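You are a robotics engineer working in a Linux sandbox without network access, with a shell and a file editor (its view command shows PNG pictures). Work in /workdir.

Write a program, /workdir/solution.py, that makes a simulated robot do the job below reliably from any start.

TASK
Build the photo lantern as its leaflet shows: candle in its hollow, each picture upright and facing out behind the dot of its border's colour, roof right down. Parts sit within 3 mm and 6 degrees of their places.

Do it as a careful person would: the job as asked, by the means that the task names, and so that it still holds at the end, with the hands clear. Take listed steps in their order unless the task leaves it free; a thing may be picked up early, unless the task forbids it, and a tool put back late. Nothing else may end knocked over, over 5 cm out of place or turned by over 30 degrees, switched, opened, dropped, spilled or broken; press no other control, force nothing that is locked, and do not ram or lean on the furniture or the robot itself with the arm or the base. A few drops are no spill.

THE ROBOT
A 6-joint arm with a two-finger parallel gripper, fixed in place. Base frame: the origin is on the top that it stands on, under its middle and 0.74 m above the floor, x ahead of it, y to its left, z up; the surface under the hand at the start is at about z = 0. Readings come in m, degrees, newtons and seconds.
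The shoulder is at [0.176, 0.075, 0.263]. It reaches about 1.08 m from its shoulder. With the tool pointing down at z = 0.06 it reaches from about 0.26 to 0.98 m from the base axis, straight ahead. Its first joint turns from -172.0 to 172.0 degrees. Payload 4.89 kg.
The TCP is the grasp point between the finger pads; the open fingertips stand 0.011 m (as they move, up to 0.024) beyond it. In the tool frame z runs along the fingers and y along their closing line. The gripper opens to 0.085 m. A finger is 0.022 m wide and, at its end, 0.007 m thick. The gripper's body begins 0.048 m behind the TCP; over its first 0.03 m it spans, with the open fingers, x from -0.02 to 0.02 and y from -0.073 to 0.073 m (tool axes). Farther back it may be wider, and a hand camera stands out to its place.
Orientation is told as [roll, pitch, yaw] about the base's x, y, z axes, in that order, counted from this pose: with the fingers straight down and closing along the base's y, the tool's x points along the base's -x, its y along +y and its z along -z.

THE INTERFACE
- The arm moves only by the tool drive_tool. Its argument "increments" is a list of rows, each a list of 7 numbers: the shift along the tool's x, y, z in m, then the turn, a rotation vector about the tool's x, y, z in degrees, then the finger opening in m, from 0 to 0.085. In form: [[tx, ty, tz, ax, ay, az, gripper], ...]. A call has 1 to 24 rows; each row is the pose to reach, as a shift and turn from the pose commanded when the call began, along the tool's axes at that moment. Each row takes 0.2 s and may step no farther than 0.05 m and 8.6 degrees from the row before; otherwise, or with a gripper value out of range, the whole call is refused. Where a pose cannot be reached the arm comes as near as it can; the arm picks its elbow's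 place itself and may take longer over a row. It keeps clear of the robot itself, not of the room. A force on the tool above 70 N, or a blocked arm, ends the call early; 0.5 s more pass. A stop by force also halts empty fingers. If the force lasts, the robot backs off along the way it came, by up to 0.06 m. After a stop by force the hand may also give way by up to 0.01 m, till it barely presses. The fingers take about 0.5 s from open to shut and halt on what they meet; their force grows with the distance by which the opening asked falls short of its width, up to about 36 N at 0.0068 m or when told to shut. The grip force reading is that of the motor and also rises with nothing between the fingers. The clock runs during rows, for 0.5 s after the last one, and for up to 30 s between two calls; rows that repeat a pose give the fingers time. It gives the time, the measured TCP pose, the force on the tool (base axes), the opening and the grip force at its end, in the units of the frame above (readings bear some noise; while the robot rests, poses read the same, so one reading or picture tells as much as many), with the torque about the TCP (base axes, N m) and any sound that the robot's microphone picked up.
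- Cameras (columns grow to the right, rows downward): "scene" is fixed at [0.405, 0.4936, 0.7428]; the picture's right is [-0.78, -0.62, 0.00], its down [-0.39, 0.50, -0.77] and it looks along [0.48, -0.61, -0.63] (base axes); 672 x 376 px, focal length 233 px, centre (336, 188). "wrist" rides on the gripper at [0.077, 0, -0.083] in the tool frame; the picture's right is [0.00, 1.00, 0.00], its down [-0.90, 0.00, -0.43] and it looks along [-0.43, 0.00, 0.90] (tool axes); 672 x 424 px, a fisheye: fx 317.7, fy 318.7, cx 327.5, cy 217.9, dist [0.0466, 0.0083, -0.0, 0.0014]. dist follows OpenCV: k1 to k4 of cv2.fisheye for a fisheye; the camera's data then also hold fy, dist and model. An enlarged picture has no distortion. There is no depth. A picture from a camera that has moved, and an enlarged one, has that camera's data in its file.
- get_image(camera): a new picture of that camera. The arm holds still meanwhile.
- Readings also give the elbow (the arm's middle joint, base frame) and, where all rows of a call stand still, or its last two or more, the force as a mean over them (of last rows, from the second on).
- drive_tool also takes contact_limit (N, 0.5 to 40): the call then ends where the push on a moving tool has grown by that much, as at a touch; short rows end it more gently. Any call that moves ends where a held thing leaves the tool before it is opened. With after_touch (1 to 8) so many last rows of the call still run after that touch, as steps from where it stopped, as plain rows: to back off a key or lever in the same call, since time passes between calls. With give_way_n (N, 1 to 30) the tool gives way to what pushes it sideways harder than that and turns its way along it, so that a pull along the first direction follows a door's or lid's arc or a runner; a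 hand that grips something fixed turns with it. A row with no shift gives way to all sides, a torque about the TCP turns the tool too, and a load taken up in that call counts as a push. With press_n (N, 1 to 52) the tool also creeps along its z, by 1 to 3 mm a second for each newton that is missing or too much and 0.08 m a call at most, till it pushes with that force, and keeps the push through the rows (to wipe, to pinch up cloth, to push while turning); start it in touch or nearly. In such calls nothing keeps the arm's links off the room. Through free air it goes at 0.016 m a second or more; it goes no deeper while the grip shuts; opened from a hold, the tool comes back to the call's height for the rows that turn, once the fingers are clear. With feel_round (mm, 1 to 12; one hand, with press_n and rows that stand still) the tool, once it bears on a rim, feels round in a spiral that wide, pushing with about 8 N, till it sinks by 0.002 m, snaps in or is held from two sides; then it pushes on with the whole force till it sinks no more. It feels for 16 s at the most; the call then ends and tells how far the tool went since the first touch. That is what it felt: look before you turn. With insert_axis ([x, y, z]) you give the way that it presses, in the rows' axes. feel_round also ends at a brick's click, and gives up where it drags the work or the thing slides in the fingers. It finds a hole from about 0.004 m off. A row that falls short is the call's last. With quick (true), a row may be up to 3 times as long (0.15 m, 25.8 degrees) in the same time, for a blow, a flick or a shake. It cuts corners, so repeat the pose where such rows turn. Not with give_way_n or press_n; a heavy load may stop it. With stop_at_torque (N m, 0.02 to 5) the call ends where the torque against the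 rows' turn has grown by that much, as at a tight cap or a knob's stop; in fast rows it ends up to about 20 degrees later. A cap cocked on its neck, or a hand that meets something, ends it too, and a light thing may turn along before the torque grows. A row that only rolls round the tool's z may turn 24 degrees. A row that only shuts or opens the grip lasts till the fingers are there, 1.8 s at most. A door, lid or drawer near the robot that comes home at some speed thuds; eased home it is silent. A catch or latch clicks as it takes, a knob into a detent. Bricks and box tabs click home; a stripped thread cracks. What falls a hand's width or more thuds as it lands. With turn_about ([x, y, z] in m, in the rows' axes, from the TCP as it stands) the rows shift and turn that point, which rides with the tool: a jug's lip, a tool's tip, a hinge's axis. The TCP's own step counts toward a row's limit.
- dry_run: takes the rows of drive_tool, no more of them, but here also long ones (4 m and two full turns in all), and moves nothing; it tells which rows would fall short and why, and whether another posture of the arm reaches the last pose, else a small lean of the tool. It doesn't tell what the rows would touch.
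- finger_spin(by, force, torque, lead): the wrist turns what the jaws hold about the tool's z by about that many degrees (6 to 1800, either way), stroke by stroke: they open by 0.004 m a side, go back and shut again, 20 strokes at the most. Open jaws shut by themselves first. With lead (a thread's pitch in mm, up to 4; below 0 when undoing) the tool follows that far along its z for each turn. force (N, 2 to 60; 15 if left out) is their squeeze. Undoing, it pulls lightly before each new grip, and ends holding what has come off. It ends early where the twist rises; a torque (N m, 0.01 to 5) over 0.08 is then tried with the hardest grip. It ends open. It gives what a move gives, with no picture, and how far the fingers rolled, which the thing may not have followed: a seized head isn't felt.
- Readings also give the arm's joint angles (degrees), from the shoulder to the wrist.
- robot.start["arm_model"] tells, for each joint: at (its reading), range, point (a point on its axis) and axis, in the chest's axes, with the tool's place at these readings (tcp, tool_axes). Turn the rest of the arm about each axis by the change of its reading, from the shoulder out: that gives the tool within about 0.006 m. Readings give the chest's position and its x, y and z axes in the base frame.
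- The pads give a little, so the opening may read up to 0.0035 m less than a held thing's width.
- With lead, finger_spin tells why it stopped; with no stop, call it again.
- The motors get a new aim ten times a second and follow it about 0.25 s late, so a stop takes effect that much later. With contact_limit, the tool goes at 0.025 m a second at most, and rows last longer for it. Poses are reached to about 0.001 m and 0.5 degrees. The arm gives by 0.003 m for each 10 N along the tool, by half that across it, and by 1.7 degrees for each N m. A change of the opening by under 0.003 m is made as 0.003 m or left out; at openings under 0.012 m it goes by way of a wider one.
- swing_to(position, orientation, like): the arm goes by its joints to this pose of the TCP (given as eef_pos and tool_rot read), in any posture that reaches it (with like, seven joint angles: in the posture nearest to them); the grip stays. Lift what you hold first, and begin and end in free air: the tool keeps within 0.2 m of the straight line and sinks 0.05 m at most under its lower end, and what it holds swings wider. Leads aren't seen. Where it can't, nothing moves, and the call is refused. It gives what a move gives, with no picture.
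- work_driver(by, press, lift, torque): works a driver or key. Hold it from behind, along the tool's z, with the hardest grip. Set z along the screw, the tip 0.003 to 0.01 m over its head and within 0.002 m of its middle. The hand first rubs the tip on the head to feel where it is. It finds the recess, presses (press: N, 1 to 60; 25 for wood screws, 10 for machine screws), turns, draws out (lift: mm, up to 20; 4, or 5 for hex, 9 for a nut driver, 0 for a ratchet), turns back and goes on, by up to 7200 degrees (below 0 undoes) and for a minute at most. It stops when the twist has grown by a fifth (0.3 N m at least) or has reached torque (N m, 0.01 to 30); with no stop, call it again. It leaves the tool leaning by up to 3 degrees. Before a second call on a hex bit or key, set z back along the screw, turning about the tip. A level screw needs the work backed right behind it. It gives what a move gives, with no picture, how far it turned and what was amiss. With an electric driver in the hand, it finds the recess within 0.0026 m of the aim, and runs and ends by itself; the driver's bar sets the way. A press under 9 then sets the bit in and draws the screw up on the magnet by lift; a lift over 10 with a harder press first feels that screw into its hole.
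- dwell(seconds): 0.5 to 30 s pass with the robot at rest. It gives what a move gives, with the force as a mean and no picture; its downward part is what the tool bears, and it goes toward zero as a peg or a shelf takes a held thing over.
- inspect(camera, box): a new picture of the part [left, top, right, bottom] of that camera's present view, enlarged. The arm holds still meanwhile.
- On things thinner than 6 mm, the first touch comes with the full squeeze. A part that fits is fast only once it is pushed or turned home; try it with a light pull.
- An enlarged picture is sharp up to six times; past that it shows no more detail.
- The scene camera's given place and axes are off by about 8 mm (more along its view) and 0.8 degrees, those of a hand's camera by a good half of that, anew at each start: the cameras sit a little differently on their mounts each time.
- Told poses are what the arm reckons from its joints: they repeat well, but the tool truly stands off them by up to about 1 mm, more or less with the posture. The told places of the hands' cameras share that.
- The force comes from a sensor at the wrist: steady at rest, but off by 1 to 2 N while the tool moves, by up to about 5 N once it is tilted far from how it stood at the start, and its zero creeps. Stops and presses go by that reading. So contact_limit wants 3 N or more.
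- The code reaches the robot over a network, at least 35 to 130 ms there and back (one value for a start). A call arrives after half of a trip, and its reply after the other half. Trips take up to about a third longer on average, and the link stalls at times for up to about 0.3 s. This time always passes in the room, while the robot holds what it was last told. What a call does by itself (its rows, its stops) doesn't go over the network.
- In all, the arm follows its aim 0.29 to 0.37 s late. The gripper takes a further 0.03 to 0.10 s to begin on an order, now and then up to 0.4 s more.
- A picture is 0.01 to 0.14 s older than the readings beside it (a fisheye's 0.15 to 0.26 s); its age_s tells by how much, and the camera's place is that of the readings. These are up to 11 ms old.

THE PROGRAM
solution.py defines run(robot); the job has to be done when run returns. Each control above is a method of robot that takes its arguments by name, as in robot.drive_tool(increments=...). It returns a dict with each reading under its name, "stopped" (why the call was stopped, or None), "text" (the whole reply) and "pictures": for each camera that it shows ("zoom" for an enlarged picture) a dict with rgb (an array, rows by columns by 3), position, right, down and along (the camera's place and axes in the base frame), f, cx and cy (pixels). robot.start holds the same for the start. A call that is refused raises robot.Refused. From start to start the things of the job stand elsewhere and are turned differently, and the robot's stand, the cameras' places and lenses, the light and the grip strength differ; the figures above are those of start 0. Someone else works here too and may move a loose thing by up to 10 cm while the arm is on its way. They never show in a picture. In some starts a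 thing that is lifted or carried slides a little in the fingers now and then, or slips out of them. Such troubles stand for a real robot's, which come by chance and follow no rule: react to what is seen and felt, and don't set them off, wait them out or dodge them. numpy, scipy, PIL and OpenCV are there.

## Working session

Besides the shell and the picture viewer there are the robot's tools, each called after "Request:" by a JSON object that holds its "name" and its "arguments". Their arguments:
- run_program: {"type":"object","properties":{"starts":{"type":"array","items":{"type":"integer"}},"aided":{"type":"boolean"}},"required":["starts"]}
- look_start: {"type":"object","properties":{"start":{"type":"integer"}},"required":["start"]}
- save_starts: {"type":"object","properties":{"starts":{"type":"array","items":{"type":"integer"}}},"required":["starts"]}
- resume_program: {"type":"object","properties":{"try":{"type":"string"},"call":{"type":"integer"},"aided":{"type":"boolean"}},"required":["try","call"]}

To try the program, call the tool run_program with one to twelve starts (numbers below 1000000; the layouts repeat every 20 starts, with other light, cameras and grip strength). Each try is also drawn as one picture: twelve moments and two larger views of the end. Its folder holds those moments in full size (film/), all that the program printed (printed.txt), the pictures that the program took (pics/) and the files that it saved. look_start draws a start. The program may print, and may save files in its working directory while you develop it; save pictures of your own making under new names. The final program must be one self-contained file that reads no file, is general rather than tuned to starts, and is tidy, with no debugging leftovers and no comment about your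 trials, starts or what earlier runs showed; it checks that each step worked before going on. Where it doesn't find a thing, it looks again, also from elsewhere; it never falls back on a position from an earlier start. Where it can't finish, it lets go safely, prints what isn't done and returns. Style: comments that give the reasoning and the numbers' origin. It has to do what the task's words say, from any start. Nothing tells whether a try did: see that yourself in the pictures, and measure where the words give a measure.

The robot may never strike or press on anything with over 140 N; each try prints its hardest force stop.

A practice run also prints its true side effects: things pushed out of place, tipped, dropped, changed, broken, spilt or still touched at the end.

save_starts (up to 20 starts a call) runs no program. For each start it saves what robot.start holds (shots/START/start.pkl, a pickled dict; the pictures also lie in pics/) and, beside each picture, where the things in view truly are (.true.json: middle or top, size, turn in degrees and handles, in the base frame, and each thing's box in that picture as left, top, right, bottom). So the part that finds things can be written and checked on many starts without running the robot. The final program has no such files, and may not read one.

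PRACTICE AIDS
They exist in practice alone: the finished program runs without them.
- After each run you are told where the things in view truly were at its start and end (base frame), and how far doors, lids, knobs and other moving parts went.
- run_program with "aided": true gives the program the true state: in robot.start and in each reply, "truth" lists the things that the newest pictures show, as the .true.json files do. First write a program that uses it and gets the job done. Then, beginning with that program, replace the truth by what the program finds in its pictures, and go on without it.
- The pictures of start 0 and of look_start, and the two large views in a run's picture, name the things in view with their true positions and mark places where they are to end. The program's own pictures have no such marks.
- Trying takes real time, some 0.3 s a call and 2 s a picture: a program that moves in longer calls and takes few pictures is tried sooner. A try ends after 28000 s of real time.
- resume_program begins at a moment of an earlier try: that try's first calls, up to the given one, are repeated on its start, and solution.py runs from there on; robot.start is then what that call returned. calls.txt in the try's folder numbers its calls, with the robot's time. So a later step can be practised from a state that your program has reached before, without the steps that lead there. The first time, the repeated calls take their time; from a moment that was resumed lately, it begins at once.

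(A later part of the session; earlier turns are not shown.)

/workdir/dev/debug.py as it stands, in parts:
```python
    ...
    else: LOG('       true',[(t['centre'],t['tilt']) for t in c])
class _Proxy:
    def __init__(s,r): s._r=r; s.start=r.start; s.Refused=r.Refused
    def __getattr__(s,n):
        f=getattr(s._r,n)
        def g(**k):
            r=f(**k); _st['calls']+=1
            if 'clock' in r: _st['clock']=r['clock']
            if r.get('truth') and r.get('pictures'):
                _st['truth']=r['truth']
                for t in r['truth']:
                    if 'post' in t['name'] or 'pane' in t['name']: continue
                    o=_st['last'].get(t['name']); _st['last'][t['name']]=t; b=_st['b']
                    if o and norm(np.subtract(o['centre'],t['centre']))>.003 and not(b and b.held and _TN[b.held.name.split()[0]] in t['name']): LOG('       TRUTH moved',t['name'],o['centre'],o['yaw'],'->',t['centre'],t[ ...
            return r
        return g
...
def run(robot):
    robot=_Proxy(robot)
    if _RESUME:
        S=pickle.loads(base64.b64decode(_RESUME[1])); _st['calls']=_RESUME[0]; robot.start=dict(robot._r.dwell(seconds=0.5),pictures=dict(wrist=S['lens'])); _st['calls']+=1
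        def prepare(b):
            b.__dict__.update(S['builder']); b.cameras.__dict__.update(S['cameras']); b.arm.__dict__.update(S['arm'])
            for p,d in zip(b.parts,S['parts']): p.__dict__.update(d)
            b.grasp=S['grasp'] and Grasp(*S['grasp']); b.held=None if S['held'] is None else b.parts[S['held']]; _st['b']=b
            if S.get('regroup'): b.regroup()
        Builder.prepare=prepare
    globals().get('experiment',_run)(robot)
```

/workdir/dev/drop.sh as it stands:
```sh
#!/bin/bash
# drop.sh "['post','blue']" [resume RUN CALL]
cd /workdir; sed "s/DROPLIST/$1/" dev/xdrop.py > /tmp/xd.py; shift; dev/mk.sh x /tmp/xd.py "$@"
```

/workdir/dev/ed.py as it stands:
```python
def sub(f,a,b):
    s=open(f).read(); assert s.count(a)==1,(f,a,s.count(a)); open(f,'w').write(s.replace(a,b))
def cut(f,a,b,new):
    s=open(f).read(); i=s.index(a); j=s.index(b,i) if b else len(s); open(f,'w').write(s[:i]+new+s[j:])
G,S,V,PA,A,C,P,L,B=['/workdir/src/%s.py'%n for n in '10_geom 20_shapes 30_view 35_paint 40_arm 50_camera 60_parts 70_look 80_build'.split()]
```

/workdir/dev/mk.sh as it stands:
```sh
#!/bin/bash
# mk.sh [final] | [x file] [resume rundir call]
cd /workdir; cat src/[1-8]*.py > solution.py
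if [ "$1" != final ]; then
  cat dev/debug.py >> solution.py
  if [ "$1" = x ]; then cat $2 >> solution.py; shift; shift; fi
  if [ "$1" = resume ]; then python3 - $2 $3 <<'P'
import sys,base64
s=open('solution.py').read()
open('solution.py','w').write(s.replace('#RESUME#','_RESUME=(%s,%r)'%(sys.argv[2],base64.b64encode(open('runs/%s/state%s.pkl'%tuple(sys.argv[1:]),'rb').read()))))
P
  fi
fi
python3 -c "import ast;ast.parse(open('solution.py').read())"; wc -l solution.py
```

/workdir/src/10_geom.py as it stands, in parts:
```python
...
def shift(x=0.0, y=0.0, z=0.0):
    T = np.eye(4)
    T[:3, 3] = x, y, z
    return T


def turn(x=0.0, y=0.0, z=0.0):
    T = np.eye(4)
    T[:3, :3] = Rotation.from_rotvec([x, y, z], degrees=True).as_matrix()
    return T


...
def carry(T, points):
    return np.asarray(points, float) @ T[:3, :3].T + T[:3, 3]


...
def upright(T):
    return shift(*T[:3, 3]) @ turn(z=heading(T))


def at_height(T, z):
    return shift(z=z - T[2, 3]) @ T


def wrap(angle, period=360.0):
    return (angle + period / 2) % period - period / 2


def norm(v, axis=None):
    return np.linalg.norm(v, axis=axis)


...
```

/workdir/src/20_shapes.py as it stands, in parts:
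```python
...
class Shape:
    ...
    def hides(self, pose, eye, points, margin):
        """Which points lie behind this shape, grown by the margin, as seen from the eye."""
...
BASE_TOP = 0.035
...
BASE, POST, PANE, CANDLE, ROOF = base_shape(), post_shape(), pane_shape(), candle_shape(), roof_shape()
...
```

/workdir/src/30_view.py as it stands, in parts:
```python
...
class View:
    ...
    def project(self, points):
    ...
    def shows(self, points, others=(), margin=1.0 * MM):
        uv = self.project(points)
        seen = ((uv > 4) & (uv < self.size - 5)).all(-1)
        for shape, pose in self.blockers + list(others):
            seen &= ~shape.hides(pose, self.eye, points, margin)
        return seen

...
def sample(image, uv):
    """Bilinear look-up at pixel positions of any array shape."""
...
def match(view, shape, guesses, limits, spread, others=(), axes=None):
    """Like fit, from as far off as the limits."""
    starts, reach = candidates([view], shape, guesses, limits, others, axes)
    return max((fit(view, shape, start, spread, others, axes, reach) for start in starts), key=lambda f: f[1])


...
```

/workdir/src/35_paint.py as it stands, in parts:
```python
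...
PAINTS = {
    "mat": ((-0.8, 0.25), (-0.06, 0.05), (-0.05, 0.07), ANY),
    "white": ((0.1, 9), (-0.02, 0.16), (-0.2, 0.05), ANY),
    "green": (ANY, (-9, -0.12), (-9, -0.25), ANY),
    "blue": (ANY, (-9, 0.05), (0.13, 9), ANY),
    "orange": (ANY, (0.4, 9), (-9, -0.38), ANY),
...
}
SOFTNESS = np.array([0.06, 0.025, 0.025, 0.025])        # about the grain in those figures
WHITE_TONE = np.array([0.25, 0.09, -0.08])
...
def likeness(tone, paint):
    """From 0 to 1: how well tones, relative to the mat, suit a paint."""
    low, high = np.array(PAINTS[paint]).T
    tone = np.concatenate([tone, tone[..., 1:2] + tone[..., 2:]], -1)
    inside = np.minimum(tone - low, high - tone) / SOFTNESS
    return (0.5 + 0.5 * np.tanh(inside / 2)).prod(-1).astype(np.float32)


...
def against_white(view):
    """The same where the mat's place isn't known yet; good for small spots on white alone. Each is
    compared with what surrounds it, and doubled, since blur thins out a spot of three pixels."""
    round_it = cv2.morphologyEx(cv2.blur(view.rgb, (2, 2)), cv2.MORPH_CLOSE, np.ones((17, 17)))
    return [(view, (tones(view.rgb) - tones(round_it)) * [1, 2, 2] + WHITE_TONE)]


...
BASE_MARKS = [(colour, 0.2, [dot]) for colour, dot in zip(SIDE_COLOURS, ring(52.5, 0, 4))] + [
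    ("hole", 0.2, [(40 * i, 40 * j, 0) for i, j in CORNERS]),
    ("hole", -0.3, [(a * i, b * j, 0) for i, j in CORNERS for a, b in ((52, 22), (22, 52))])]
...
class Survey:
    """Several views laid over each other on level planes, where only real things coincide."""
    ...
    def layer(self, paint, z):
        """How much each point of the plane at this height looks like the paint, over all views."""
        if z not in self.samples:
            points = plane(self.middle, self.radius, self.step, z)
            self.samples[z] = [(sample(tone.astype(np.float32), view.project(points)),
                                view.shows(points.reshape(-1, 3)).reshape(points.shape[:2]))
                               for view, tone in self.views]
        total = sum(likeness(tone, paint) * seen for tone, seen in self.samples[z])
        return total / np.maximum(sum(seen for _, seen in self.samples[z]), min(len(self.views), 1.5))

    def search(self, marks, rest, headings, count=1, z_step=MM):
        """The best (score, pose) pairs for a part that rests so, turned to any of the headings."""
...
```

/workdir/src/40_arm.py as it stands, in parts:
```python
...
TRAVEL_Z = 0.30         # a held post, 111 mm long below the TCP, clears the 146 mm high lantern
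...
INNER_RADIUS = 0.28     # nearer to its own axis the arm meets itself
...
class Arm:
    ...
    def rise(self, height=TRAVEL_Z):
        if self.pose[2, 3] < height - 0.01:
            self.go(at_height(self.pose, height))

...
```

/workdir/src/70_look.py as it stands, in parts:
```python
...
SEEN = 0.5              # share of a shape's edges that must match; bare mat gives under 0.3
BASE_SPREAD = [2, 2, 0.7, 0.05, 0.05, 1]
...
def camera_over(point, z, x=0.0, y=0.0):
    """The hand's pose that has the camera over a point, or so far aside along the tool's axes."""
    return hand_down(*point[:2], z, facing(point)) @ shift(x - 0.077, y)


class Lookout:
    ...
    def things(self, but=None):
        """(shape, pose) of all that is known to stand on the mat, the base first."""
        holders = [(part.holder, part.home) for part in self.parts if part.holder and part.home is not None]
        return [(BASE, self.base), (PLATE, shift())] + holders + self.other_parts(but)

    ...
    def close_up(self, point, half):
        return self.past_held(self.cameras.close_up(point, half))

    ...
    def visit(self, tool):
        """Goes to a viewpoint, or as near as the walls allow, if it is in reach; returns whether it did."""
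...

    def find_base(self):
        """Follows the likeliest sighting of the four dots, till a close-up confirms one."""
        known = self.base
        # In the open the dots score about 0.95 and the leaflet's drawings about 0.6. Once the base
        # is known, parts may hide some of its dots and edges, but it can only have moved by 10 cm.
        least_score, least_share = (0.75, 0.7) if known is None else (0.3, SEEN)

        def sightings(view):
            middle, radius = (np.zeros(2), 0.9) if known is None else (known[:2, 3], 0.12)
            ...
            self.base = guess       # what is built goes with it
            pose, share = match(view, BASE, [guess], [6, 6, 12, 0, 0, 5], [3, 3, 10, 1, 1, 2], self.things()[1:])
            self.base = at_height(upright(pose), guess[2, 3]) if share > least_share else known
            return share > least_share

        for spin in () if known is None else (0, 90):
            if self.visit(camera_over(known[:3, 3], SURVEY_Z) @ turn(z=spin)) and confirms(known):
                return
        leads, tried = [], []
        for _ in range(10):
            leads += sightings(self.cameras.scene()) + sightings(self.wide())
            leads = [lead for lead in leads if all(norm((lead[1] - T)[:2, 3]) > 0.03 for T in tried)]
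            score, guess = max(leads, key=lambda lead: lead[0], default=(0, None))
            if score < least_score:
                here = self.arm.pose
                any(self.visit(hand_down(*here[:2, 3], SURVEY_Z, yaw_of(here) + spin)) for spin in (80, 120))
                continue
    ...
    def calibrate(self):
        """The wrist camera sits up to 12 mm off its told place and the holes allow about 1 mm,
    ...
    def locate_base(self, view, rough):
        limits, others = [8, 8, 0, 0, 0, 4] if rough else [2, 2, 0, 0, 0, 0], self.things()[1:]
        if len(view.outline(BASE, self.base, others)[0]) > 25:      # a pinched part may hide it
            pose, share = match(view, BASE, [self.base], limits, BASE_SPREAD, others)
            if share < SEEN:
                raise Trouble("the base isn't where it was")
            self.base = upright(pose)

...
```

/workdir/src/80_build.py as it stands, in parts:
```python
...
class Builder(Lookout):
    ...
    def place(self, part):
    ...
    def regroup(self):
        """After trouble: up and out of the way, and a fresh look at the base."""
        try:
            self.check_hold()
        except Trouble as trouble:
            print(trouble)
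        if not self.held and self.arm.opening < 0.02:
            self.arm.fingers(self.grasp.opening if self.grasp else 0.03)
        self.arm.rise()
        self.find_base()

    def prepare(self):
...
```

View /workdir/view/a.png

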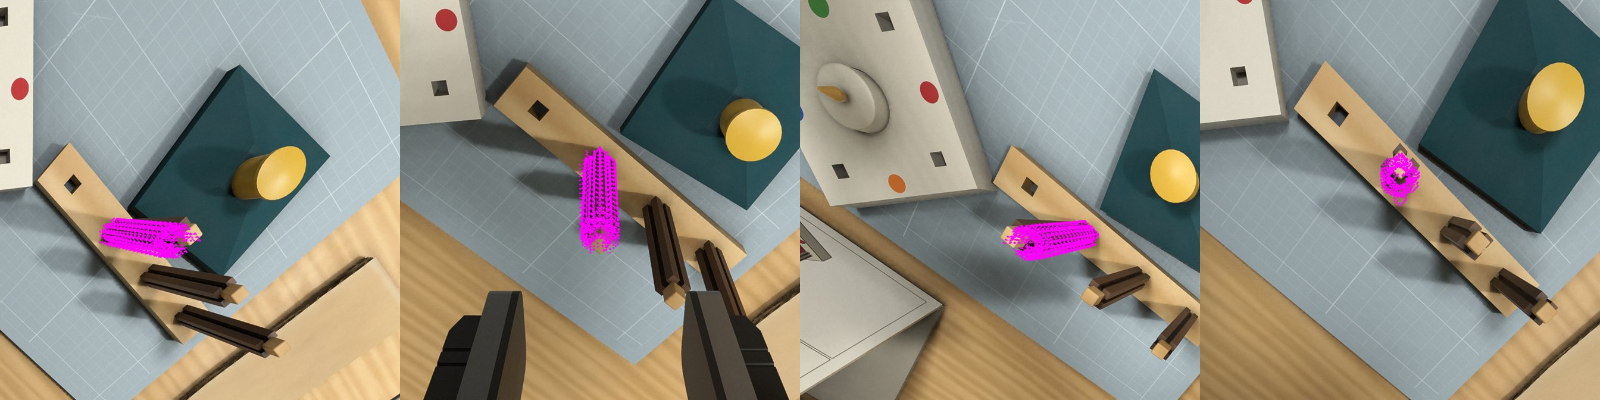

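```bash
cd /workdir; cat dev/m.py; rm -f a.png; python3 - <<'P'
exec(open('dev/ed.py').read())
cut(L,"    def find_base(self):","        leads, tried = [], []",'''    def over_base(self):
        """What may hide the base: the known things, and any lost part, as if it were in its place."""
        lost = [part for part in self.parts if part.built is None and part.pose is None and part.last is not None]
        return self.things()[1:] + [(part.shape, self.base @ part.seat) for part in lost]

    def find_base(self):
        """Follows the likeliest sighting of the four dots, till a close-up confirms one."""
        known = self.base
        if known is None:       # the dots score about 0.95, the leaflet's drawings about 0.6
            middle, radius, least_score, least_share = np.zeros(2), 0.9, 0.75, 0.7
            limits, spread = [6, 6, 12, 0, 0, 5], [3, 3, 10, 1, 1, 2]       # the camera's place isn't known yet
        else:                   # parts may hide dots and edges, but it can only have moved by 10 cm
            middle, radius, least_score, least_share = known[:2, 3], 0.12, 0.3, SEEN
            limits, spread = [8, 8, 0, 0, 0, 5], BASE_SPREAD

        def sightings(view):
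            survey = Survey(against_white(view), middle, radius, 0.004)
            found = survey.search(BASE_MARKS, shift(z=BASE_TOP), range(0, 360, 6), 3)
            return [(score, pose) for score, pose in found if INNER_RADIUS < norm(pose[:2, 3]) < 0.85]

        def confirms(guess):
            view = self.close_up(guess[:3, 3], 0.09)
            self.base = guess       # what is built goes with it
            pose, share = match(view, BASE, [guess], limits, spread, self.over_base())
            self.base = at_height(upright(pose), guess[2, 3]) if share > least_share else known
            return share > least_share

        for aside in () if known is None else ((0.12, 0), (0, 0.12), (0, -0.12)):       # to see under the roof
            if self.visit(camera_over(known[:3, 3], TRAVEL_Z, *aside)) and confirms(known):
                return
''')
sub(L,"[2, 2, 0, 0, 0, 0], self.things()[1:]\n","[2, 2, 0, 0, 0, 0], self.over_base()\n")
sub(B,'''        self.arm.rise()
        self.find_base()
        self.calibrate()''','''        self.base = self.mat = None
        self.arm.rise()
        self.find_base()
        self.calibrate()''')
P
grep -n "part.last\|\.last" src/*.py
```

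```text
import sys,cv2,glob,numpy as np
# usage: m.py out cols height files...
out,cols,h=sys.argv[1],int(sys.argv[2]),int(sys.argv[3])
fs=sys.argv[4:]
ims=[]
for f in fs:
    im=cv2.imread(f); s=h/im.shape[0]
    im=cv2.resize(im,None,fx=s,fy=s,interpolation=cv2.INTER_CUBIC if s>1 else cv2.INTER_AREA)
    cv2.putText(im,f.split('/')[-1][:-4],(4,18),0,0.6,(0,0,255),2)
    ims.append(im)
rows=[np.hstack(ims[i:i+cols]) for i in range(0,len(ims),cols)]
W=max(r.shape[1] for r in rows)
cv2.imwrite(out,np.vstack([np.pad(r,((0,0),(0,W-r.shape[1]),(0,0))) for r in rows]))
src/60_parts.py:28:        self.last = None        # where it was when it got lost
src/70_look.py:100:        lost = [part for part in self.parts if part.built is None and part.pose is None and part.last is not None]
src/70_look.py:229:        part.last, part.pose = part.pose, None
src/70_look.py:260:        last = (self.base if part.last is None else part.last)[:2, 3]
src/80_build.py:268:        part.pose, part.last = None, self.seat(part)
```

```bash
cd /workdir; python3 - <<'P'
exec(open('dev/ed.py').read())
D='/workdir/dev/debug.py'
sub(D,"                _st['truth']=r['truth']\n","                _st['truth']=r['truth']; _note(r['truth'])\n")
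sub(D,"class _Proxy:",'''_seen={}
def _note(T):
    for t in T:
        if 'post' not in t['name']: _seen[t['name']]=t
    P=[t for t in T if 'grooved post' in t['name']]
    if len(P)==4: _seen['posts']=P
def _verdict():
    if 'posts' not in _seen: return
    b=_seen['plaster lantern base']; M=np.linalg.inv(shift(*b['centre'][:2])@turn(z=b['yaw'])); out=[]
    def one(n,t,want,dyaw,period):
        e=(carry(M,t['centre'])-want)*1000; a=wrap(t['yaw']-b['yaw']-dyaw,period) if period else 0
        out.append((norm(e),abs(a),t['tilt'],n))
    one('candle',_seen['battery candle'],[0,0,.0467],0,0); one('roof',_seen['lantern roof'],[0,0,.1687],0,90)
    for t in _seen['posts']: one('post',t,[*np.sign(carry(M,t['centre'])[:2])*.04,.085],0,90)
    for n,a in ('lake',180),('sunset',-90),('daisy',90),('poppy',0): one(n,_seen[n+' pane'],carry(turn(z=a),[0,-.04,.084]),a,360)
    bad=[o for o in out if o[0]>3 or o[1]>5 or o[2]>5]
    print('VERDICT','BAD %s'%bad if bad else 'ok','worst %.1f mm %.0f deg'%(max(o[0] for o in out),max(max(o[1:3]) for o in out)))
class _Proxy:''')
sub(D,"    globals().get('experiment',_run)(robot)","    globals().get('experiment',_run)(robot); _verdict()")
P
dev/mk.sh
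```

```text
1835 solution.py
```

Request:
{"name": "run_program", "arguments": {"starts": [100,101,102,103,104,105,106,107,108,109], "aided": true}}

```text
start 100: the program ran to its end; ended at 689 s after 609 calls; force stops 0; side effects: none; picture: runs/041_start100/film.png
truly, at the start (base frame, m): plaster lantern base middle [0.48, 0.009, 0.022], turned 47.0 degrees; battery candle middle [0.56, 0.161, 0.027], turned -50.0 degrees; grooved post middle [0.749, 0.213, 0.073], turned -135.0 degrees; grooved post middle [0.711, 0.175, 0.073], turned -135.0 degrees; grooved post middle [0.672, 0.136, 0.073], turned -135.0 degrees; grooved post middle [0.634, 0.098, 0.073], turned -135.0 degrees; lake pane middle [0.323, -0.268, 0.058], turned -135.0 degrees; sunset pane middle [0.408, -0.183, 0.058], turned -135.0 degrees; daisy pane middle [0.326, -0.102, 0.058], turned -135.0 degrees; poppy pane middle [0.241, -0.186, 0.058], turned -135.0 degrees; lantern roof middle [0.603, 0.244, 0.043], turned -135.0 degrees; photo lantern project board middle [0.479, 0.007, 0.013], turned -135.0 degrees; photo lantern leaflet middle [0.701, -0.186, 0.133], turned -136.0 degrees
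truly, at the end (base frame, m): plaster lantern base middle [0.48, 0.009, 0.022], turned 47.0 degrees; grooved post middle [0.423, 0.007, 0.085], turned 137.0 degrees; grooved post middle [0.537, 0.011, 0.085], turned -134.0 degrees; grooved post middle [0.478, 0.066, 0.085], turned 137.0 degrees; lake pane middle [0.451, 0.037, 0.084], turned -133.0 degrees; daisy pane middle [0.508, 0.039, 0.084], turned 137.0 degrees; lantern roof middle [0.481, 0.009, 0.169], turned 137.0 degrees; photo lantern project board middle [0.479, 0.007, 0.013], turned -135.0 degrees; photo lantern leaflet middle [0.701, -0.186, 0.133], turned -136.0 degrees
the arm didn't get there (stopped in row 8: the held thing left the tool; the commanded pose is now the measured one)
the post 1 isn't in the fingers
the arm didn't get there (stopped in row 6: the held thing left the tool; the commanded pose is now the measured one)
the green pane isn't in the fingers
The lantern is built.
VERDICT ok worst 1.3 mm 1 deg

start 101: the program ran to its end; ended at 505 s after 427 calls; force stops 0; side effects: none; picture: runs/041_start101/film.png
truly, at the start (base frame, m): plaster lantern base middle [0.418, -0.357, 0.022], turned -109.0 degrees; battery candle middle [0.59, -0.261, 0.027], turned 31.0 degrees; grooved post middle [0.78, -0.379, 0.073], turned -180.0 degrees; grooved post middle [0.726, -0.379, 0.073], turned -180.0 degrees; grooved post middle [0.672, -0.379, 0.073], turned -180.0 degrees; grooved post middle [0.618, -0.379, 0.073], turned -180.0 degrees; lake pane middle [0.139, -0.417, 0.058], turned -180.0 degrees; sunset pane middle [0.259, -0.417, 0.058], turned -180.0 degrees; daisy pane middle [0.259, -0.302, 0.058], turned -180.0 degrees; poppy pane middle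 [0.139, -0.302, 0.058], turned -180.0 degrees; lantern roof middle [0.699, -0.254, 0.043], turned -180.0 degrees; photo lantern project board middle [0.444, -0.334, 0.013], turned -180.0 degrees
truly, at the end (base frame, m): plaster lantern base middle [0.418, -0.357, 0.022], turned -109.0 degrees; grooved post middle [0.393, -0.306, 0.085], turned 161.0 degrees; grooved post middle [0.368, -0.382, 0.085], turned -109.0 degrees; lantern roof middle [0.419, -0.357, 0.169], turned 162.0 degrees; photo lantern project board middle [0.444, -0.334, 0.013], turned -180.0 degrees; photo lantern leaflet middle [0.444, -0.619, 0.133], turned -180.0 degrees
The lantern is built.
VERDICT ok worst 1.3 mm 1 deg

start 102: the program ran to its end; ended at 509 s after 426 calls; force stops 0; side effects: none; picture: runs/041_start102/film.png
truly, at the start (base frame, m): plaster lantern base middle [0.332, -0.562, 0.022], turned 92.0 degrees; battery candle middle [0.225, -0.463, 0.027], turned 120.0 degrees; grooved post middle [0.321, -0.171, 0.073], turned -90.0 degrees; grooved post middle [0.321, -0.225, 0.073], turned -90.0 degrees; grooved post middle [0.321, -0.279, 0.073], turned -90.0 degrees; grooved post middle [0.321, -0.333, 0.073], turned -90.0 degrees; lake pane middle [0.359, -0.812, 0.058], turned -90.0 degrees; sunset pane middle [0.359, -0.692, 0.058], turned -90.0 degrees; daisy pane middle [0.244, -0.692, 0.058], turned -90.0 degrees; poppy pane middle [0.244, -0.812, 0.058], turned -90.0 degrees; lantern roof middle [0.196, -0.252, 0.043], turned -90.0 degrees; photo lantern project board middle [0.276, -0.507, 0.013], turned -90.0 degrees; photo lantern leaflet middle [0.561, -0.56, 0.133], turned -89.0 degrees
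truly, at the end (base frame, m): plaster lantern base middle [0.332, -0.562, 0.022], turned 92.0 degrees; grooved post middle [0.37, -0.52, 0.085], turned -178.0 degrees; grooved post middle [0.29, -0.524, 0.085], turned -87.0 degrees; grooved post middle [0.293, -0.604, 0.085], turned -87.0 degrees; lake pane middle [0.291, -0.565, 0.084], turned -88.0 degrees; lantern roof middle [0.331, -0.563, 0.169], turned -87.0 degrees; photo lantern project board middle [0.276, -0.507, 0.013], turned -90.0 degrees; photo lantern leaflet middle [0.561, -0.56, 0.133], turned -89.0 degrees
The lantern is built.
VERDICT ok worst 1.9 mm 1 deg

start 103: the program ran to its end; ended at 496 s after 464 calls; force stops 0; side effects: none; picture: runs/041_start103/film.png
truly, at the start (base frame, m): plaster lantern base middle [0.574, -0.001, 0.022], turned -178.0 degrees; battery candle middle [0.543, 0.182, 0.027], turned -144.0 degrees; grooved post middle [0.749, 0.213, 0.073], turned -135.0 degrees; grooved post middle [0.711, 0.175, 0.073], turned -135.0 degrees; grooved post middle [0.672, 0.136, 0.073], turned -135.0 degrees; grooved post middle [0.634, 0.098, 0.073], turned -135.0 degrees; lake pane middle [0.323, -0.268, 0.058], turned -135.0 degrees; sunset pane middle [0.408, -0.183, 0.058], turned -135.0 degrees; daisy pane middle [0.326, -0.101, 0.058], turned -135.0 degrees; poppy pane middle [0.241, -0.186, 0.058], turned -135.0 degrees; lantern roof middle [0.641, 0.227, 0.043], turned -126.0 degrees; photo lantern leaflet middle [0.643, -0.245, 0.133], turned -135.0 degrees; photo lantern project board middle [0.479, 0.007, 0.013], turned -135.0 degrees
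truly, at the end (base frame, m): plaster lantern base middle [0.574, -0.001, 0.022], turned -178.0 degrees; grooved post middle [0.533, 0.037, 0.085], turned -178.0 degrees; grooved post middle [0.613, 0.04, 0.085], turned -178.0 degrees; grooved post middle [0.536, -0.043, 0.085], turned 180.0 degrees; daisy pane middle [0.535, -0.003, 0.084], turned -88.0 degrees; poppy pane middle [0.573, 0.039, 0.084], turned -178.0 degrees; lantern roof middle [0.574, -0.001, 0.169], turned -88.0 degrees; photo lantern project board middle [0.479, 0.007, 0.013], turned -135.0 degrees; photo lantern leaflet middle [0.643, -0.245, 0.133], turned -135.0 degrees
The lantern is built.
VERDICT ok worst 1.4 mm 2 deg

start 104: the program ran to its end; ended at 514 s after 477 calls; force stops 0; side effects: none; picture: runs/041_start104/film.png
truly, at the start (base frame, m): plaster lantern base middle [0.509, -0.037, 0.022], turned 53.0 degrees; battery candle middle [0.535, 0.167, 0.027], turned 163.0 degrees; grooved post middle [0.749, 0.213, 0.073], turned -135.0 degrees; grooved post middle [0.711, 0.175, 0.073], turned -135.0 degrees; grooved post middle [0.672, 0.136, 0.073], turned -135.0 degrees; grooved post middle [0.634, 0.098, 0.073], turned -135.0 degrees; lake pane middle [0.323, -0.268, 0.058], turned -135.0 degrees; sunset pane middle [0.408, -0.183, 0.058], turned -135.0 degrees; daisy pane middle [0.326, -0.102, 0.058], turned -135.0 degrees; poppy pane middle [0.241, -0.186, 0.058], turned -135.0 degrees; lantern roof middle [0.603, 0.244, 0.043], turned -135.0 degrees; photo lantern project board middle [0.479, 0.007, 0.013], turned -135.0 degrees; photo lantern leaflet middle [0.705, -0.175, 0.133], turned -136.0 degrees
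truly, at the end (base frame, m): plaster lantern base middle [0.509, -0.037, 0.022], turned 53.0 degrees; grooved post middle [0.501, 0.019, 0.085], turned 143.0 degrees; grooved post middle [0.565, -0.029, 0.085], turned -127.0 degrees; grooved post middle [0.453, -0.044, 0.085], turned 143.0 degrees; lake pane middle [0.477, -0.012, 0.084], turned -127.0 degrees; daisy pane middle [0.533, -0.004, 0.084], turned 143.0 degrees; lantern roof middle [0.51, -0.037, 0.169], turned 143.0 degrees; photo lantern project board middle [0.479, 0.007, 0.013], turned -135.0 degrees; photo lantern leaflet middle [0.705, -0.175, 0.133], turned -136.0 degrees
The lantern is built.
VERDICT ok worst 1.1 mm 0 deg

start 105: the program ran to its end; ended at 488 s after 424 calls; force stops 0; side effects: none; picture: runs/041_start105/film.png
truly, at the start (base frame, m): plaster lantern base middle [0.391, -0.32, 0.022], turned 102.0 degrees; battery candle middle [0.597, -0.258, 0.027], turned -43.0 degrees; grooved post middle [0.776, -0.379, 0.073], turned 180.0 degrees; grooved post middle [0.722, -0.378, 0.073], turned 180.0 degrees; grooved post middle [0.668, -0.378, 0.073], turned 180.0 degrees; grooved post middle [0.614, -0.378, 0.073], turned 180.0 degrees; lake pane middle [0.135, -0.416, 0.058], turned 180.0 degrees; sunset pane middle [0.255, -0.416, 0.058], turned 180.0 degrees; daisy pane middle [0.255, -0.301, 0.058], turned 180.0 degrees; poppy pane middle [0.135, -0.301, 0.058], turned 180.0 degrees; lantern roof middle [0.695, -0.253, 0.043], turned 180.0 degrees; photo lantern leaflet middle [0.386, -0.624, 0.133], turned 179.0 degrees
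truly, at the end (base frame, m): plaster lantern base middle [0.391, -0.32, 0.022], turned 102.0 degrees; grooved post middle [0.361, -0.368, 0.085], turned 102.0 degrees; grooved post middle [0.422, -0.272, 0.085], turned 103.0 degrees; grooved post middle [0.439, -0.351, 0.085], turned 102.0 degrees; grooved post middle [0.344, -0.289, 0.085], turned 102.0 degrees; sunset pane middle [0.399, -0.359, 0.084], turned 12.0 degrees; lantern roof middle [0.392, -0.32, 0.169], turned 102.0 degrees; photo lantern project board middle [0.44, -0.333, 0.013], turned 180.0 degrees; photo lantern leaflet middle [0.386, -0.624, 0.133], turned 179.0 degrees
The lantern is built.
VERDICT ok worst 1.2 mm 1 deg

start 106: the program ran to its end; ended at 467 s after 411 calls; force stops 0; side effects: none; picture: runs/041_start106/film.png
truly, at the start (base frame, m): plaster lantern base middle [0.412, -0.423, 0.022], turned 6.0 degrees; battery candle middle [0.544, -0.263, 0.027], turned 157.0 degrees; grooved post middle [0.803, -0.361, 0.073], turned -179.0 degrees; grooved post middle [0.749, -0.362, 0.073], turned -179.0 degrees; grooved post middle [0.695, -0.364, 0.073], turned -179.0 degrees; grooved post middle [0.641, -0.365, 0.073], turned -179.0 degrees; lake pane middle [0.164, -0.415, 0.058], turned -179.0 degrees; sunset pane middle [0.283, -0.412, 0.058], turned -179.0 degrees; daisy pane middle [0.281, -0.297, 0.058], turned -179.0 degrees; poppy pane middle [0.161, -0.3, 0.058], turned -179.0 degrees; lantern roof middle [0.704, -0.248, 0.043], turned 178.0 degrees; photo lantern project board middle [0.466, -0.324, 0.013], turned -179.0 degrees; photo lantern leaflet middle [0.461, -0.628, 0.133], turned -180.0 degrees
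truly, at the end (base frame, m): plaster lantern base middle [0.412, -0.423, 0.022], turned 6.0 degrees; grooved post middle [0.447, -0.38, 0.085], turned 95.0 degrees; grooved post middle [0.368, -0.387, 0.085], turned -174.0 degrees; lantern roof middle [0.412, -0.424, 0.169], turned 96.0 degrees; photo lantern leaflet middle [0.461, -0.628, 0.133], turned -180.0 degrees; photo lantern project board middle [0.466, -0.324, 0.013], turned -179.0 degrees
The lantern is built.
VERDICT ok worst 1.7 mm 1 deg

start 107: the program ran to its end; ended at 619 s after 564 calls; force stops 0; side effects: none; picture: runs/041_start107/film.png
truly, at the start (base frame, m): plaster lantern base middle [0.426, -0.401, 0.022], turned 165.0 degrees; battery candle middle [0.598, -0.263, 0.027], turned -179.0 degrees; grooved post middle [0.802, -0.363, 0.073], turned -179.0 degrees; grooved post middle [0.748, -0.365, 0.073], turned -179.0 degrees; grooved post middle [0.694, -0.366, 0.073], turned -179.0 degrees; grooved post middle [0.64, -0.367, 0.073], turned -179.0 degrees; lake pane middle [0.162, -0.416, 0.058], turned -179.0 degrees; sunset pane middle [0.282, -0.413, 0.058], turned -179.0 degrees; daisy pane middle [0.279, -0.298, 0.058], turned -179.0 degrees; poppy pane middle [0.159, -0.301, 0.058], turned -179.0 degrees; lantern roof middle [0.701, -0.255, 0.043], turned 89.0 degrees; photo lantern leaflet middle [0.431, -0.629, 0.133], turned 180.0 degrees
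truly, at the end (base frame, m): plaster lantern base middle [0.426, -0.401, 0.022], turned 165.0 degrees; grooved post middle [0.398, -0.352, 0.085], turned 165.0 degrees; grooved post middle [0.378, -0.429, 0.085], turned 74.0 degrees; lantern roof middle [0.427, -0.401, 0.169], turned 75.0 degrees; photo lantern project board middle [0.465, -0.326, 0.013], turned -179.0 degrees; photo lantern leaflet middle [0.431, -0.629, 0.133], turned 180.0 degrees
the arm didn't get there (stopped in row 6: the held thing left the tool; the commanded pose is now the measured one)
the post 2 isn't in the fingers
the arm didn't get there (stopped in row 5: the held thing left the tool; the commanded pose is now the measured one)
the roof isn't in the fingers
The lantern is built.
VERDICT ok worst 1.4 mm 1 deg

start 108: the program did not end by itself; ended at 47 s after 47 calls; force stops 0; side effects: none; picture: runs/041_start108/film.png
truly, at the start (base frame, m): plaster lantern base middle [0.452, -0.359, 0.022], turned 40.0 degrees; battery candle middle [0.579, -0.274, 0.027], turned -180.0 degrees; grooved post middle [0.78, -0.379, 0.073], turned -180.0 degrees; grooved post middle [0.726, -0.379, 0.073], turned 180.0 degrees; grooved post middle [0.672, -0.379, 0.073], turned -180.0 degrees; grooved post middle [0.618, -0.379, 0.073], turned -180.0 degrees; lake pane middle [0.139, -0.417, 0.058], turned -180.0 degrees; sunset pane middle [0.259, -0.417, 0.058], turned -180.0 degrees; daisy pane middle [0.259, -0.302, 0.058], turned -180.0 degrees; poppy pane middle [0.139, -0.302, 0.058], turned -180.0 degrees; lantern roof middle [0.699, -0.254, 0.043], turned -180.0 degrees
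truly, at the end (base frame, m): plaster lantern base middle [0.452, -0.359, 0.022], turned 40.0 degrees; battery candle middle [0.579, -0.274, 0.027], turned -180.0 degrees; grooved post middle [0.78, -0.379, 0.073], turned -180.0 degrees; grooved post middle [0.726, -0.379, 0.073], turned 180.0 degrees; grooved post middle [0.672, -0.379, 0.073], turned -180.0 degrees; grooved post middle [0.618, -0.379, 0.073], turned -180.0 degrees; lake pane middle [0.139, -0.417, 0.058], turned -180.0 degrees; sunset pane middle [0.259, -0.417, 0.058], turned -180.0 degrees; daisy pane middle [0.259, -0.302, 0.058], turned -180.0 degrees; poppy pane middle [0.139, -0.302, 0.058], turned -180.0 degrees; lantern roof middle [0.699, -0.254, 0.043], turned -180.0 degrees; photo lantern project board middle [0.444, -0.334, 0.013], turned -180.0 degrees; photo lantern leaflet middle [0.441, -0.616, 0.133], turned 180.0 degrees

start 109: the program ran to its end; ended at 496 s after 450 calls; force stops 0; side effects: none; picture: runs/041_start109/film.png
truly, at the start (base frame, m): plaster lantern base middle [0.443, -0.078, 0.022], turned -65.0 degrees; battery candle middle [0.457, 0.09, 0.027], turned 162.0 degrees; grooved post middle [0.713, 0.177, 0.073], turned -135.0 degrees; grooved post middle [0.675, 0.139, 0.073], turned -135.0 degrees; grooved post middle [0.637, 0.101, 0.073], turned -135.0 degrees; grooved post middle [0.599, 0.063, 0.073], turned -135.0 degrees; lake pane middle [0.287, -0.303, 0.058], turned -135.0 degrees; sunset pane middle [0.372, -0.218, 0.058], turned -135.0 degrees; daisy pane middle [0.291, -0.137, 0.058], turned -135.0 degrees; poppy pane middle [0.206, -0.222, 0.058], turned -135.0 degrees; lantern roof middle [0.568, 0.209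, 0.043], turned -135.0 degrees; photo lantern project board middle [0.444, -0.028, 0.013], turned -135.0 degrees; photo lantern leaflet middle [0.621, -0.261, 0.133], turned -134.0 degrees
truly, at the end (base frame, m): plaster lantern base middle [0.443, -0.078, 0.022], turned -65.0 degrees; grooved post middle [0.497, -0.098, 0.085], turned 115.0 degrees; grooved post middle [0.39, -0.059, 0.085], turned 115.0 degrees; grooved post middle [0.462, -0.025, 0.085], turned -153.0 degrees; lake pane middle [0.48, -0.062, 0.084], turned 116.0 degrees; sunset pane middle [0.426, -0.043, 0.084], turned -155.0 degrees; lantern roof middle [0.443, -0.078, 0.169], turned 115.0 degrees; photo lantern project board middle [0.444, -0.028, 0.013], turned -135.0 degrees; photo lantern leaflet middle [0.621, -0.261, 0.133], turned -134.0 degrees
The lantern is built.
VERDICT ok worst 1.3 mm 2 deg
```

```bash
cd /workdir; ls -la --time-style=full-iso runs/041_start108 | head -50; cat runs/041_start108/printed.txt; tail -8 runs/041_start108/log.txt | cut -c1-250; tail -4 runs/041_start108/calls.txt; for i in 100 101 102 103 104 105 106 107 109; do ls -l --time-style=full-iso runs/041_start$i/{v001.jpg,film.png} | awk '{printf "%s ", substr($7,1,8)}'; echo $i; done; df -h /workdir /tmp; free -m
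```

```text
total 4668
drwxr-xr-x  4 agent agent    4096 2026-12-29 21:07:28.920015649 +0000 .
drwxr-xr-x 96 agent agent    4096 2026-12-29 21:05:40.992011705 +0000 ..
-rw-r--r--  1 agent agent     884 1970-01-01 00:00:00.000000000 +0000 calls.txt
drwxr-xr-x  2 agent agent    4096 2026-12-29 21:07:28.476015633 +0000 film
-rw-r--r--  1 agent agent 1518119 1970-01-01 00:00:00.000000000 +0000 film.png
-rw-r--r--  1 agent agent    1431 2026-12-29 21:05:59.760012390 +0000 log.txt
drwxr-xr-x  2 agent agent    4096 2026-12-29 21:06:17.535187676 +0000 pics
-rw-r--r--  1 agent agent       0 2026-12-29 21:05:15.780010783 +0000 printed.txt
-rw-r--r--  1 agent agent   93044 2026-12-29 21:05:15.420046648 +0000 solution.py
-rw-r--r--  1 agent agent   44046 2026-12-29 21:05:19.536297073 +0000 v001.jpg
-rw-r--r--  1 agent agent  140451 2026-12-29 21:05:19.543988233 +0000 v001.pkl
-rw-r--r--  1 agent agent   53878 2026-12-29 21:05:25.596011142 +0000 v002.jpg
-rw-r--r--  1 agent agent  162241 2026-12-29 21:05:25.600366992 +0000 v002.pkl
-rw-r--r--  1 agent agent   54201 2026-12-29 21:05:31.372011353 +0000 v003.jpg
-rw-r--r--  1 agent agent  171064 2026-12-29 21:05:30.350541018 +0000 v003.pkl
-rw-r--r--  1 agent agent   56701 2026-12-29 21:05:37.393395809 +0000 v004.jpg
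-rw-r--r--  1 agent agent  178936 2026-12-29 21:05:37.096011562 +0000 v004.pkl
-rw-r--r--  1 agent agent   56980 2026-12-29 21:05:41.132011710 +0000 v005.jpg
-rw-r--r--  1 agent agent  175584 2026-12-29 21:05:40.403219479 +0000 v005.pkl
-rw-r--r--  1 agent agent   58035 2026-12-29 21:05:44.791172128 +0000 v006.jpg
-rw-r--r--  1 agent agent  181132 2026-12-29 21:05:44.430999599 +0000 v006.pkl
-rw-r--r--  1 agent agent   61063 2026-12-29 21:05:48.558216783 +0000 v007.jpg
-rw-r--r--  1 agent agent  184051 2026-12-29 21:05:48.276054130 +0000 v007.pkl
-rw-r--r--  1 agent agent   55844 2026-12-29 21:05:52.557760655 +0000 v008.jpg
-rw-r--r--  1 agent agent  177317 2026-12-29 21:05:51.989503759 +0000 v008.pkl
-rw-r--r--  1 agent agent   58960 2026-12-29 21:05:56.341328059 +0000 v009.jpg
-rw-r--r--  1 agent agent  179517 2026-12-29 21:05:56.104721633 +0000 v009.pkl
-rw-r--r--  1 agent agent   56220 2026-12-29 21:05:59.721224358 +0000 v010.jpg
-rw-r--r--  1 agent agent  176703 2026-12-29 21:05:59.375800968 +0000 v010.pkl
-rw-r--r--  1 agent agent   52192 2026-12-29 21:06:03.926311477 +0000 v011.jpg
-rw-r--r--  1 agent agent  157454 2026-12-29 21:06:03.936833907 +0000 v011.pkl
-rw-r--r--  1 agent agent   49384 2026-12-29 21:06:08.540012711 +0000 v012.jpg
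-rw-r--r--  1 agent agent  150362 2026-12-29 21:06:08.549111352 +0000 v012.pkl
-rw-r--r--  1 agent agent   48732 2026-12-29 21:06:12.808627368 +0000 v013.jpg
-rw-r--r--  1 agent agent  150869 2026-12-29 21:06:12.820954247 +0000 v013.pkl
-rw-r--r--  1 agent agent   49593 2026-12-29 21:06:17.566146614 +0000 v014.jpg
-rw-r--r--  1 agent agent  149429 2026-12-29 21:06:17.569260794 +0000 v014.pkl
  25.7     match 008 calibrate BASE [ 2.57  2.2   1.19 -0.24 -0.2   0.07] share 1.00 n 232
  25.7     fit 008 calibrate BASE [-0. -0. -0. -0. -0.  0.] share 1.00 n 232
  29.1     match 009 calibrate BASE [ 3.09  3.01  1.44 -0.01 -0.37 -0.18] share 1.00 n 232
  29.1     fit 009 calibrate BASE [-0.  0.  0. -0. -0. -0.] share 1.00 n 232
  32.4     match 010 calibrate BASE [ 3.02  5.41  0.94  0.36 -0.25 -0.02] share 1.00 n 232
  32.4     fit 010 calibrate BASE [-0. -0. -0.  0. -0.  0.] share 1.00 n 232
  32.4     mount [ 0.55 -0.6  -0.1   0.4  -0.07  0.06] base [ 451.65 -358.64   35.48    0.      0.     40.04]
  32.4 find_parts 
44 43.2 s dry_run
45 43.3 s dry_run
46 46.6 s drive_tool
47 46.6 s get_image
00:00:00 21:05:32 100
00:00:00 21:05:33 101
00:00:00 21:05:19 102
00:00:00 21:05:43 103
00:00:00 21:05:33 104
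00:00:00 21:05:19 105
00:00:00 21:05:30 106
00:00:00 21:05:19 107
00:00:00 21:05:45 109
Filesystem      Size  Used Avail Use% Mounted on
/dev/vda        252G  6.4G   75G   8% /
/dev/vda        252G  6.4G   75G   8% /
               total        used        free      shared  buff/cache   available
Mem:            3984         351        3457          13         404        3633
Swap:              0           0           0
```

```bash
cd /workdir; python3 - <<'P'
exec(open('dev/ed.py').read())
sub(V,'''        for shape, pose in self.blockers + list(others):
            seen &= ~shape.hides(pose, self.eye, points, margin)
        return seen''','''        for some in np.array_split(np.flatnonzero(seen), len(points) // 2000 + 1):      # in lots, to spare memory
            for shape, pose in self.blockers + list(others):
                seen[some] &= ~shape.hides(pose, self.eye, points[some], margin)
        return seen''')
sub(PA,'''            self.samples[z] = [(sample(tone.astype(np.float32), view.project(points)),''','''            self.samples[z] = [(np.float16(sample(np.float32(tone), view.project(points))),''')
sub(PA,'''    low, high = np.array(PAINTS[paint]).T
    tone = np.concatenate([tone, tone[..., 1:2] + tone[..., 2:]], -1)
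    inside = np.minimum(tone - low, high - tone) / SOFTNESS
    return (0.5 + 0.5 * np.tanh(inside / 2)).prod(-1).astype(np.float32)''','''    bright, red, blue = np.moveaxis(np.float32(tone), -1, 0)
    return np.prod([0.5 + 0.5 * np.tanh(np.minimum(figure - low, high - figure) / (2 * softness))
                    for figure, (low, high), softness in zip((bright, red, blue, red + blue), PAINTS[paint], SOFTNESS)], 0)''')
sub(PA,"SOFTNESS = np.array([0.06, 0.025, 0.025, 0.025])        #","SOFTNESS = 0.06, 0.025, 0.025, 0.025        #")
P
python3 dev/mem.py
```

```text
import 90 MB 0.0s
loaded 111 MB 0.0s
base 188 MB 0.7s
parts 224 MB 9.7s
[('candle', array([ 580., -273.,    9.])), ('post 1', array([ 724., -378.,   23.])), ('post 2', array([ 667., -378.,   23.])), ('post 3', array([ 781., -384.,   23.])), ('post 4', array([ 622., -384.,   23.])), ('blue pane', array([ 136., -417.,    9.])), ('orange pane', array([ 259., -417.,    9.])), ('green pane', array([ 259., -300.,    9.])), ('red pane', array([ 139., -300.,    9.])), ('roof', array([ 697., -255.,    9.]))]
leads 224 MB 16.0s
[array([ 726., -381.,   23.]), array([ 720., -385.,   16.]), array([158., -89.,  23.])]
leads 224 MB 21.4s
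[array([ 138., -417.,    9.]), array([ 194., -429.,   35.]), array([  54., -380.,   10.])]
0.875
fit_all 224 MB 25.4s
```

```bash
cd /workdir; cp -r src bak/src_042; sed -i 's/^def run(robot):\n    robot=_Proxy//' dev/debug.py; dev/drop.sh "['candle','post 1','post 3','blue','orange','green','red','roof']"
```

```text
1861 solution.py
```

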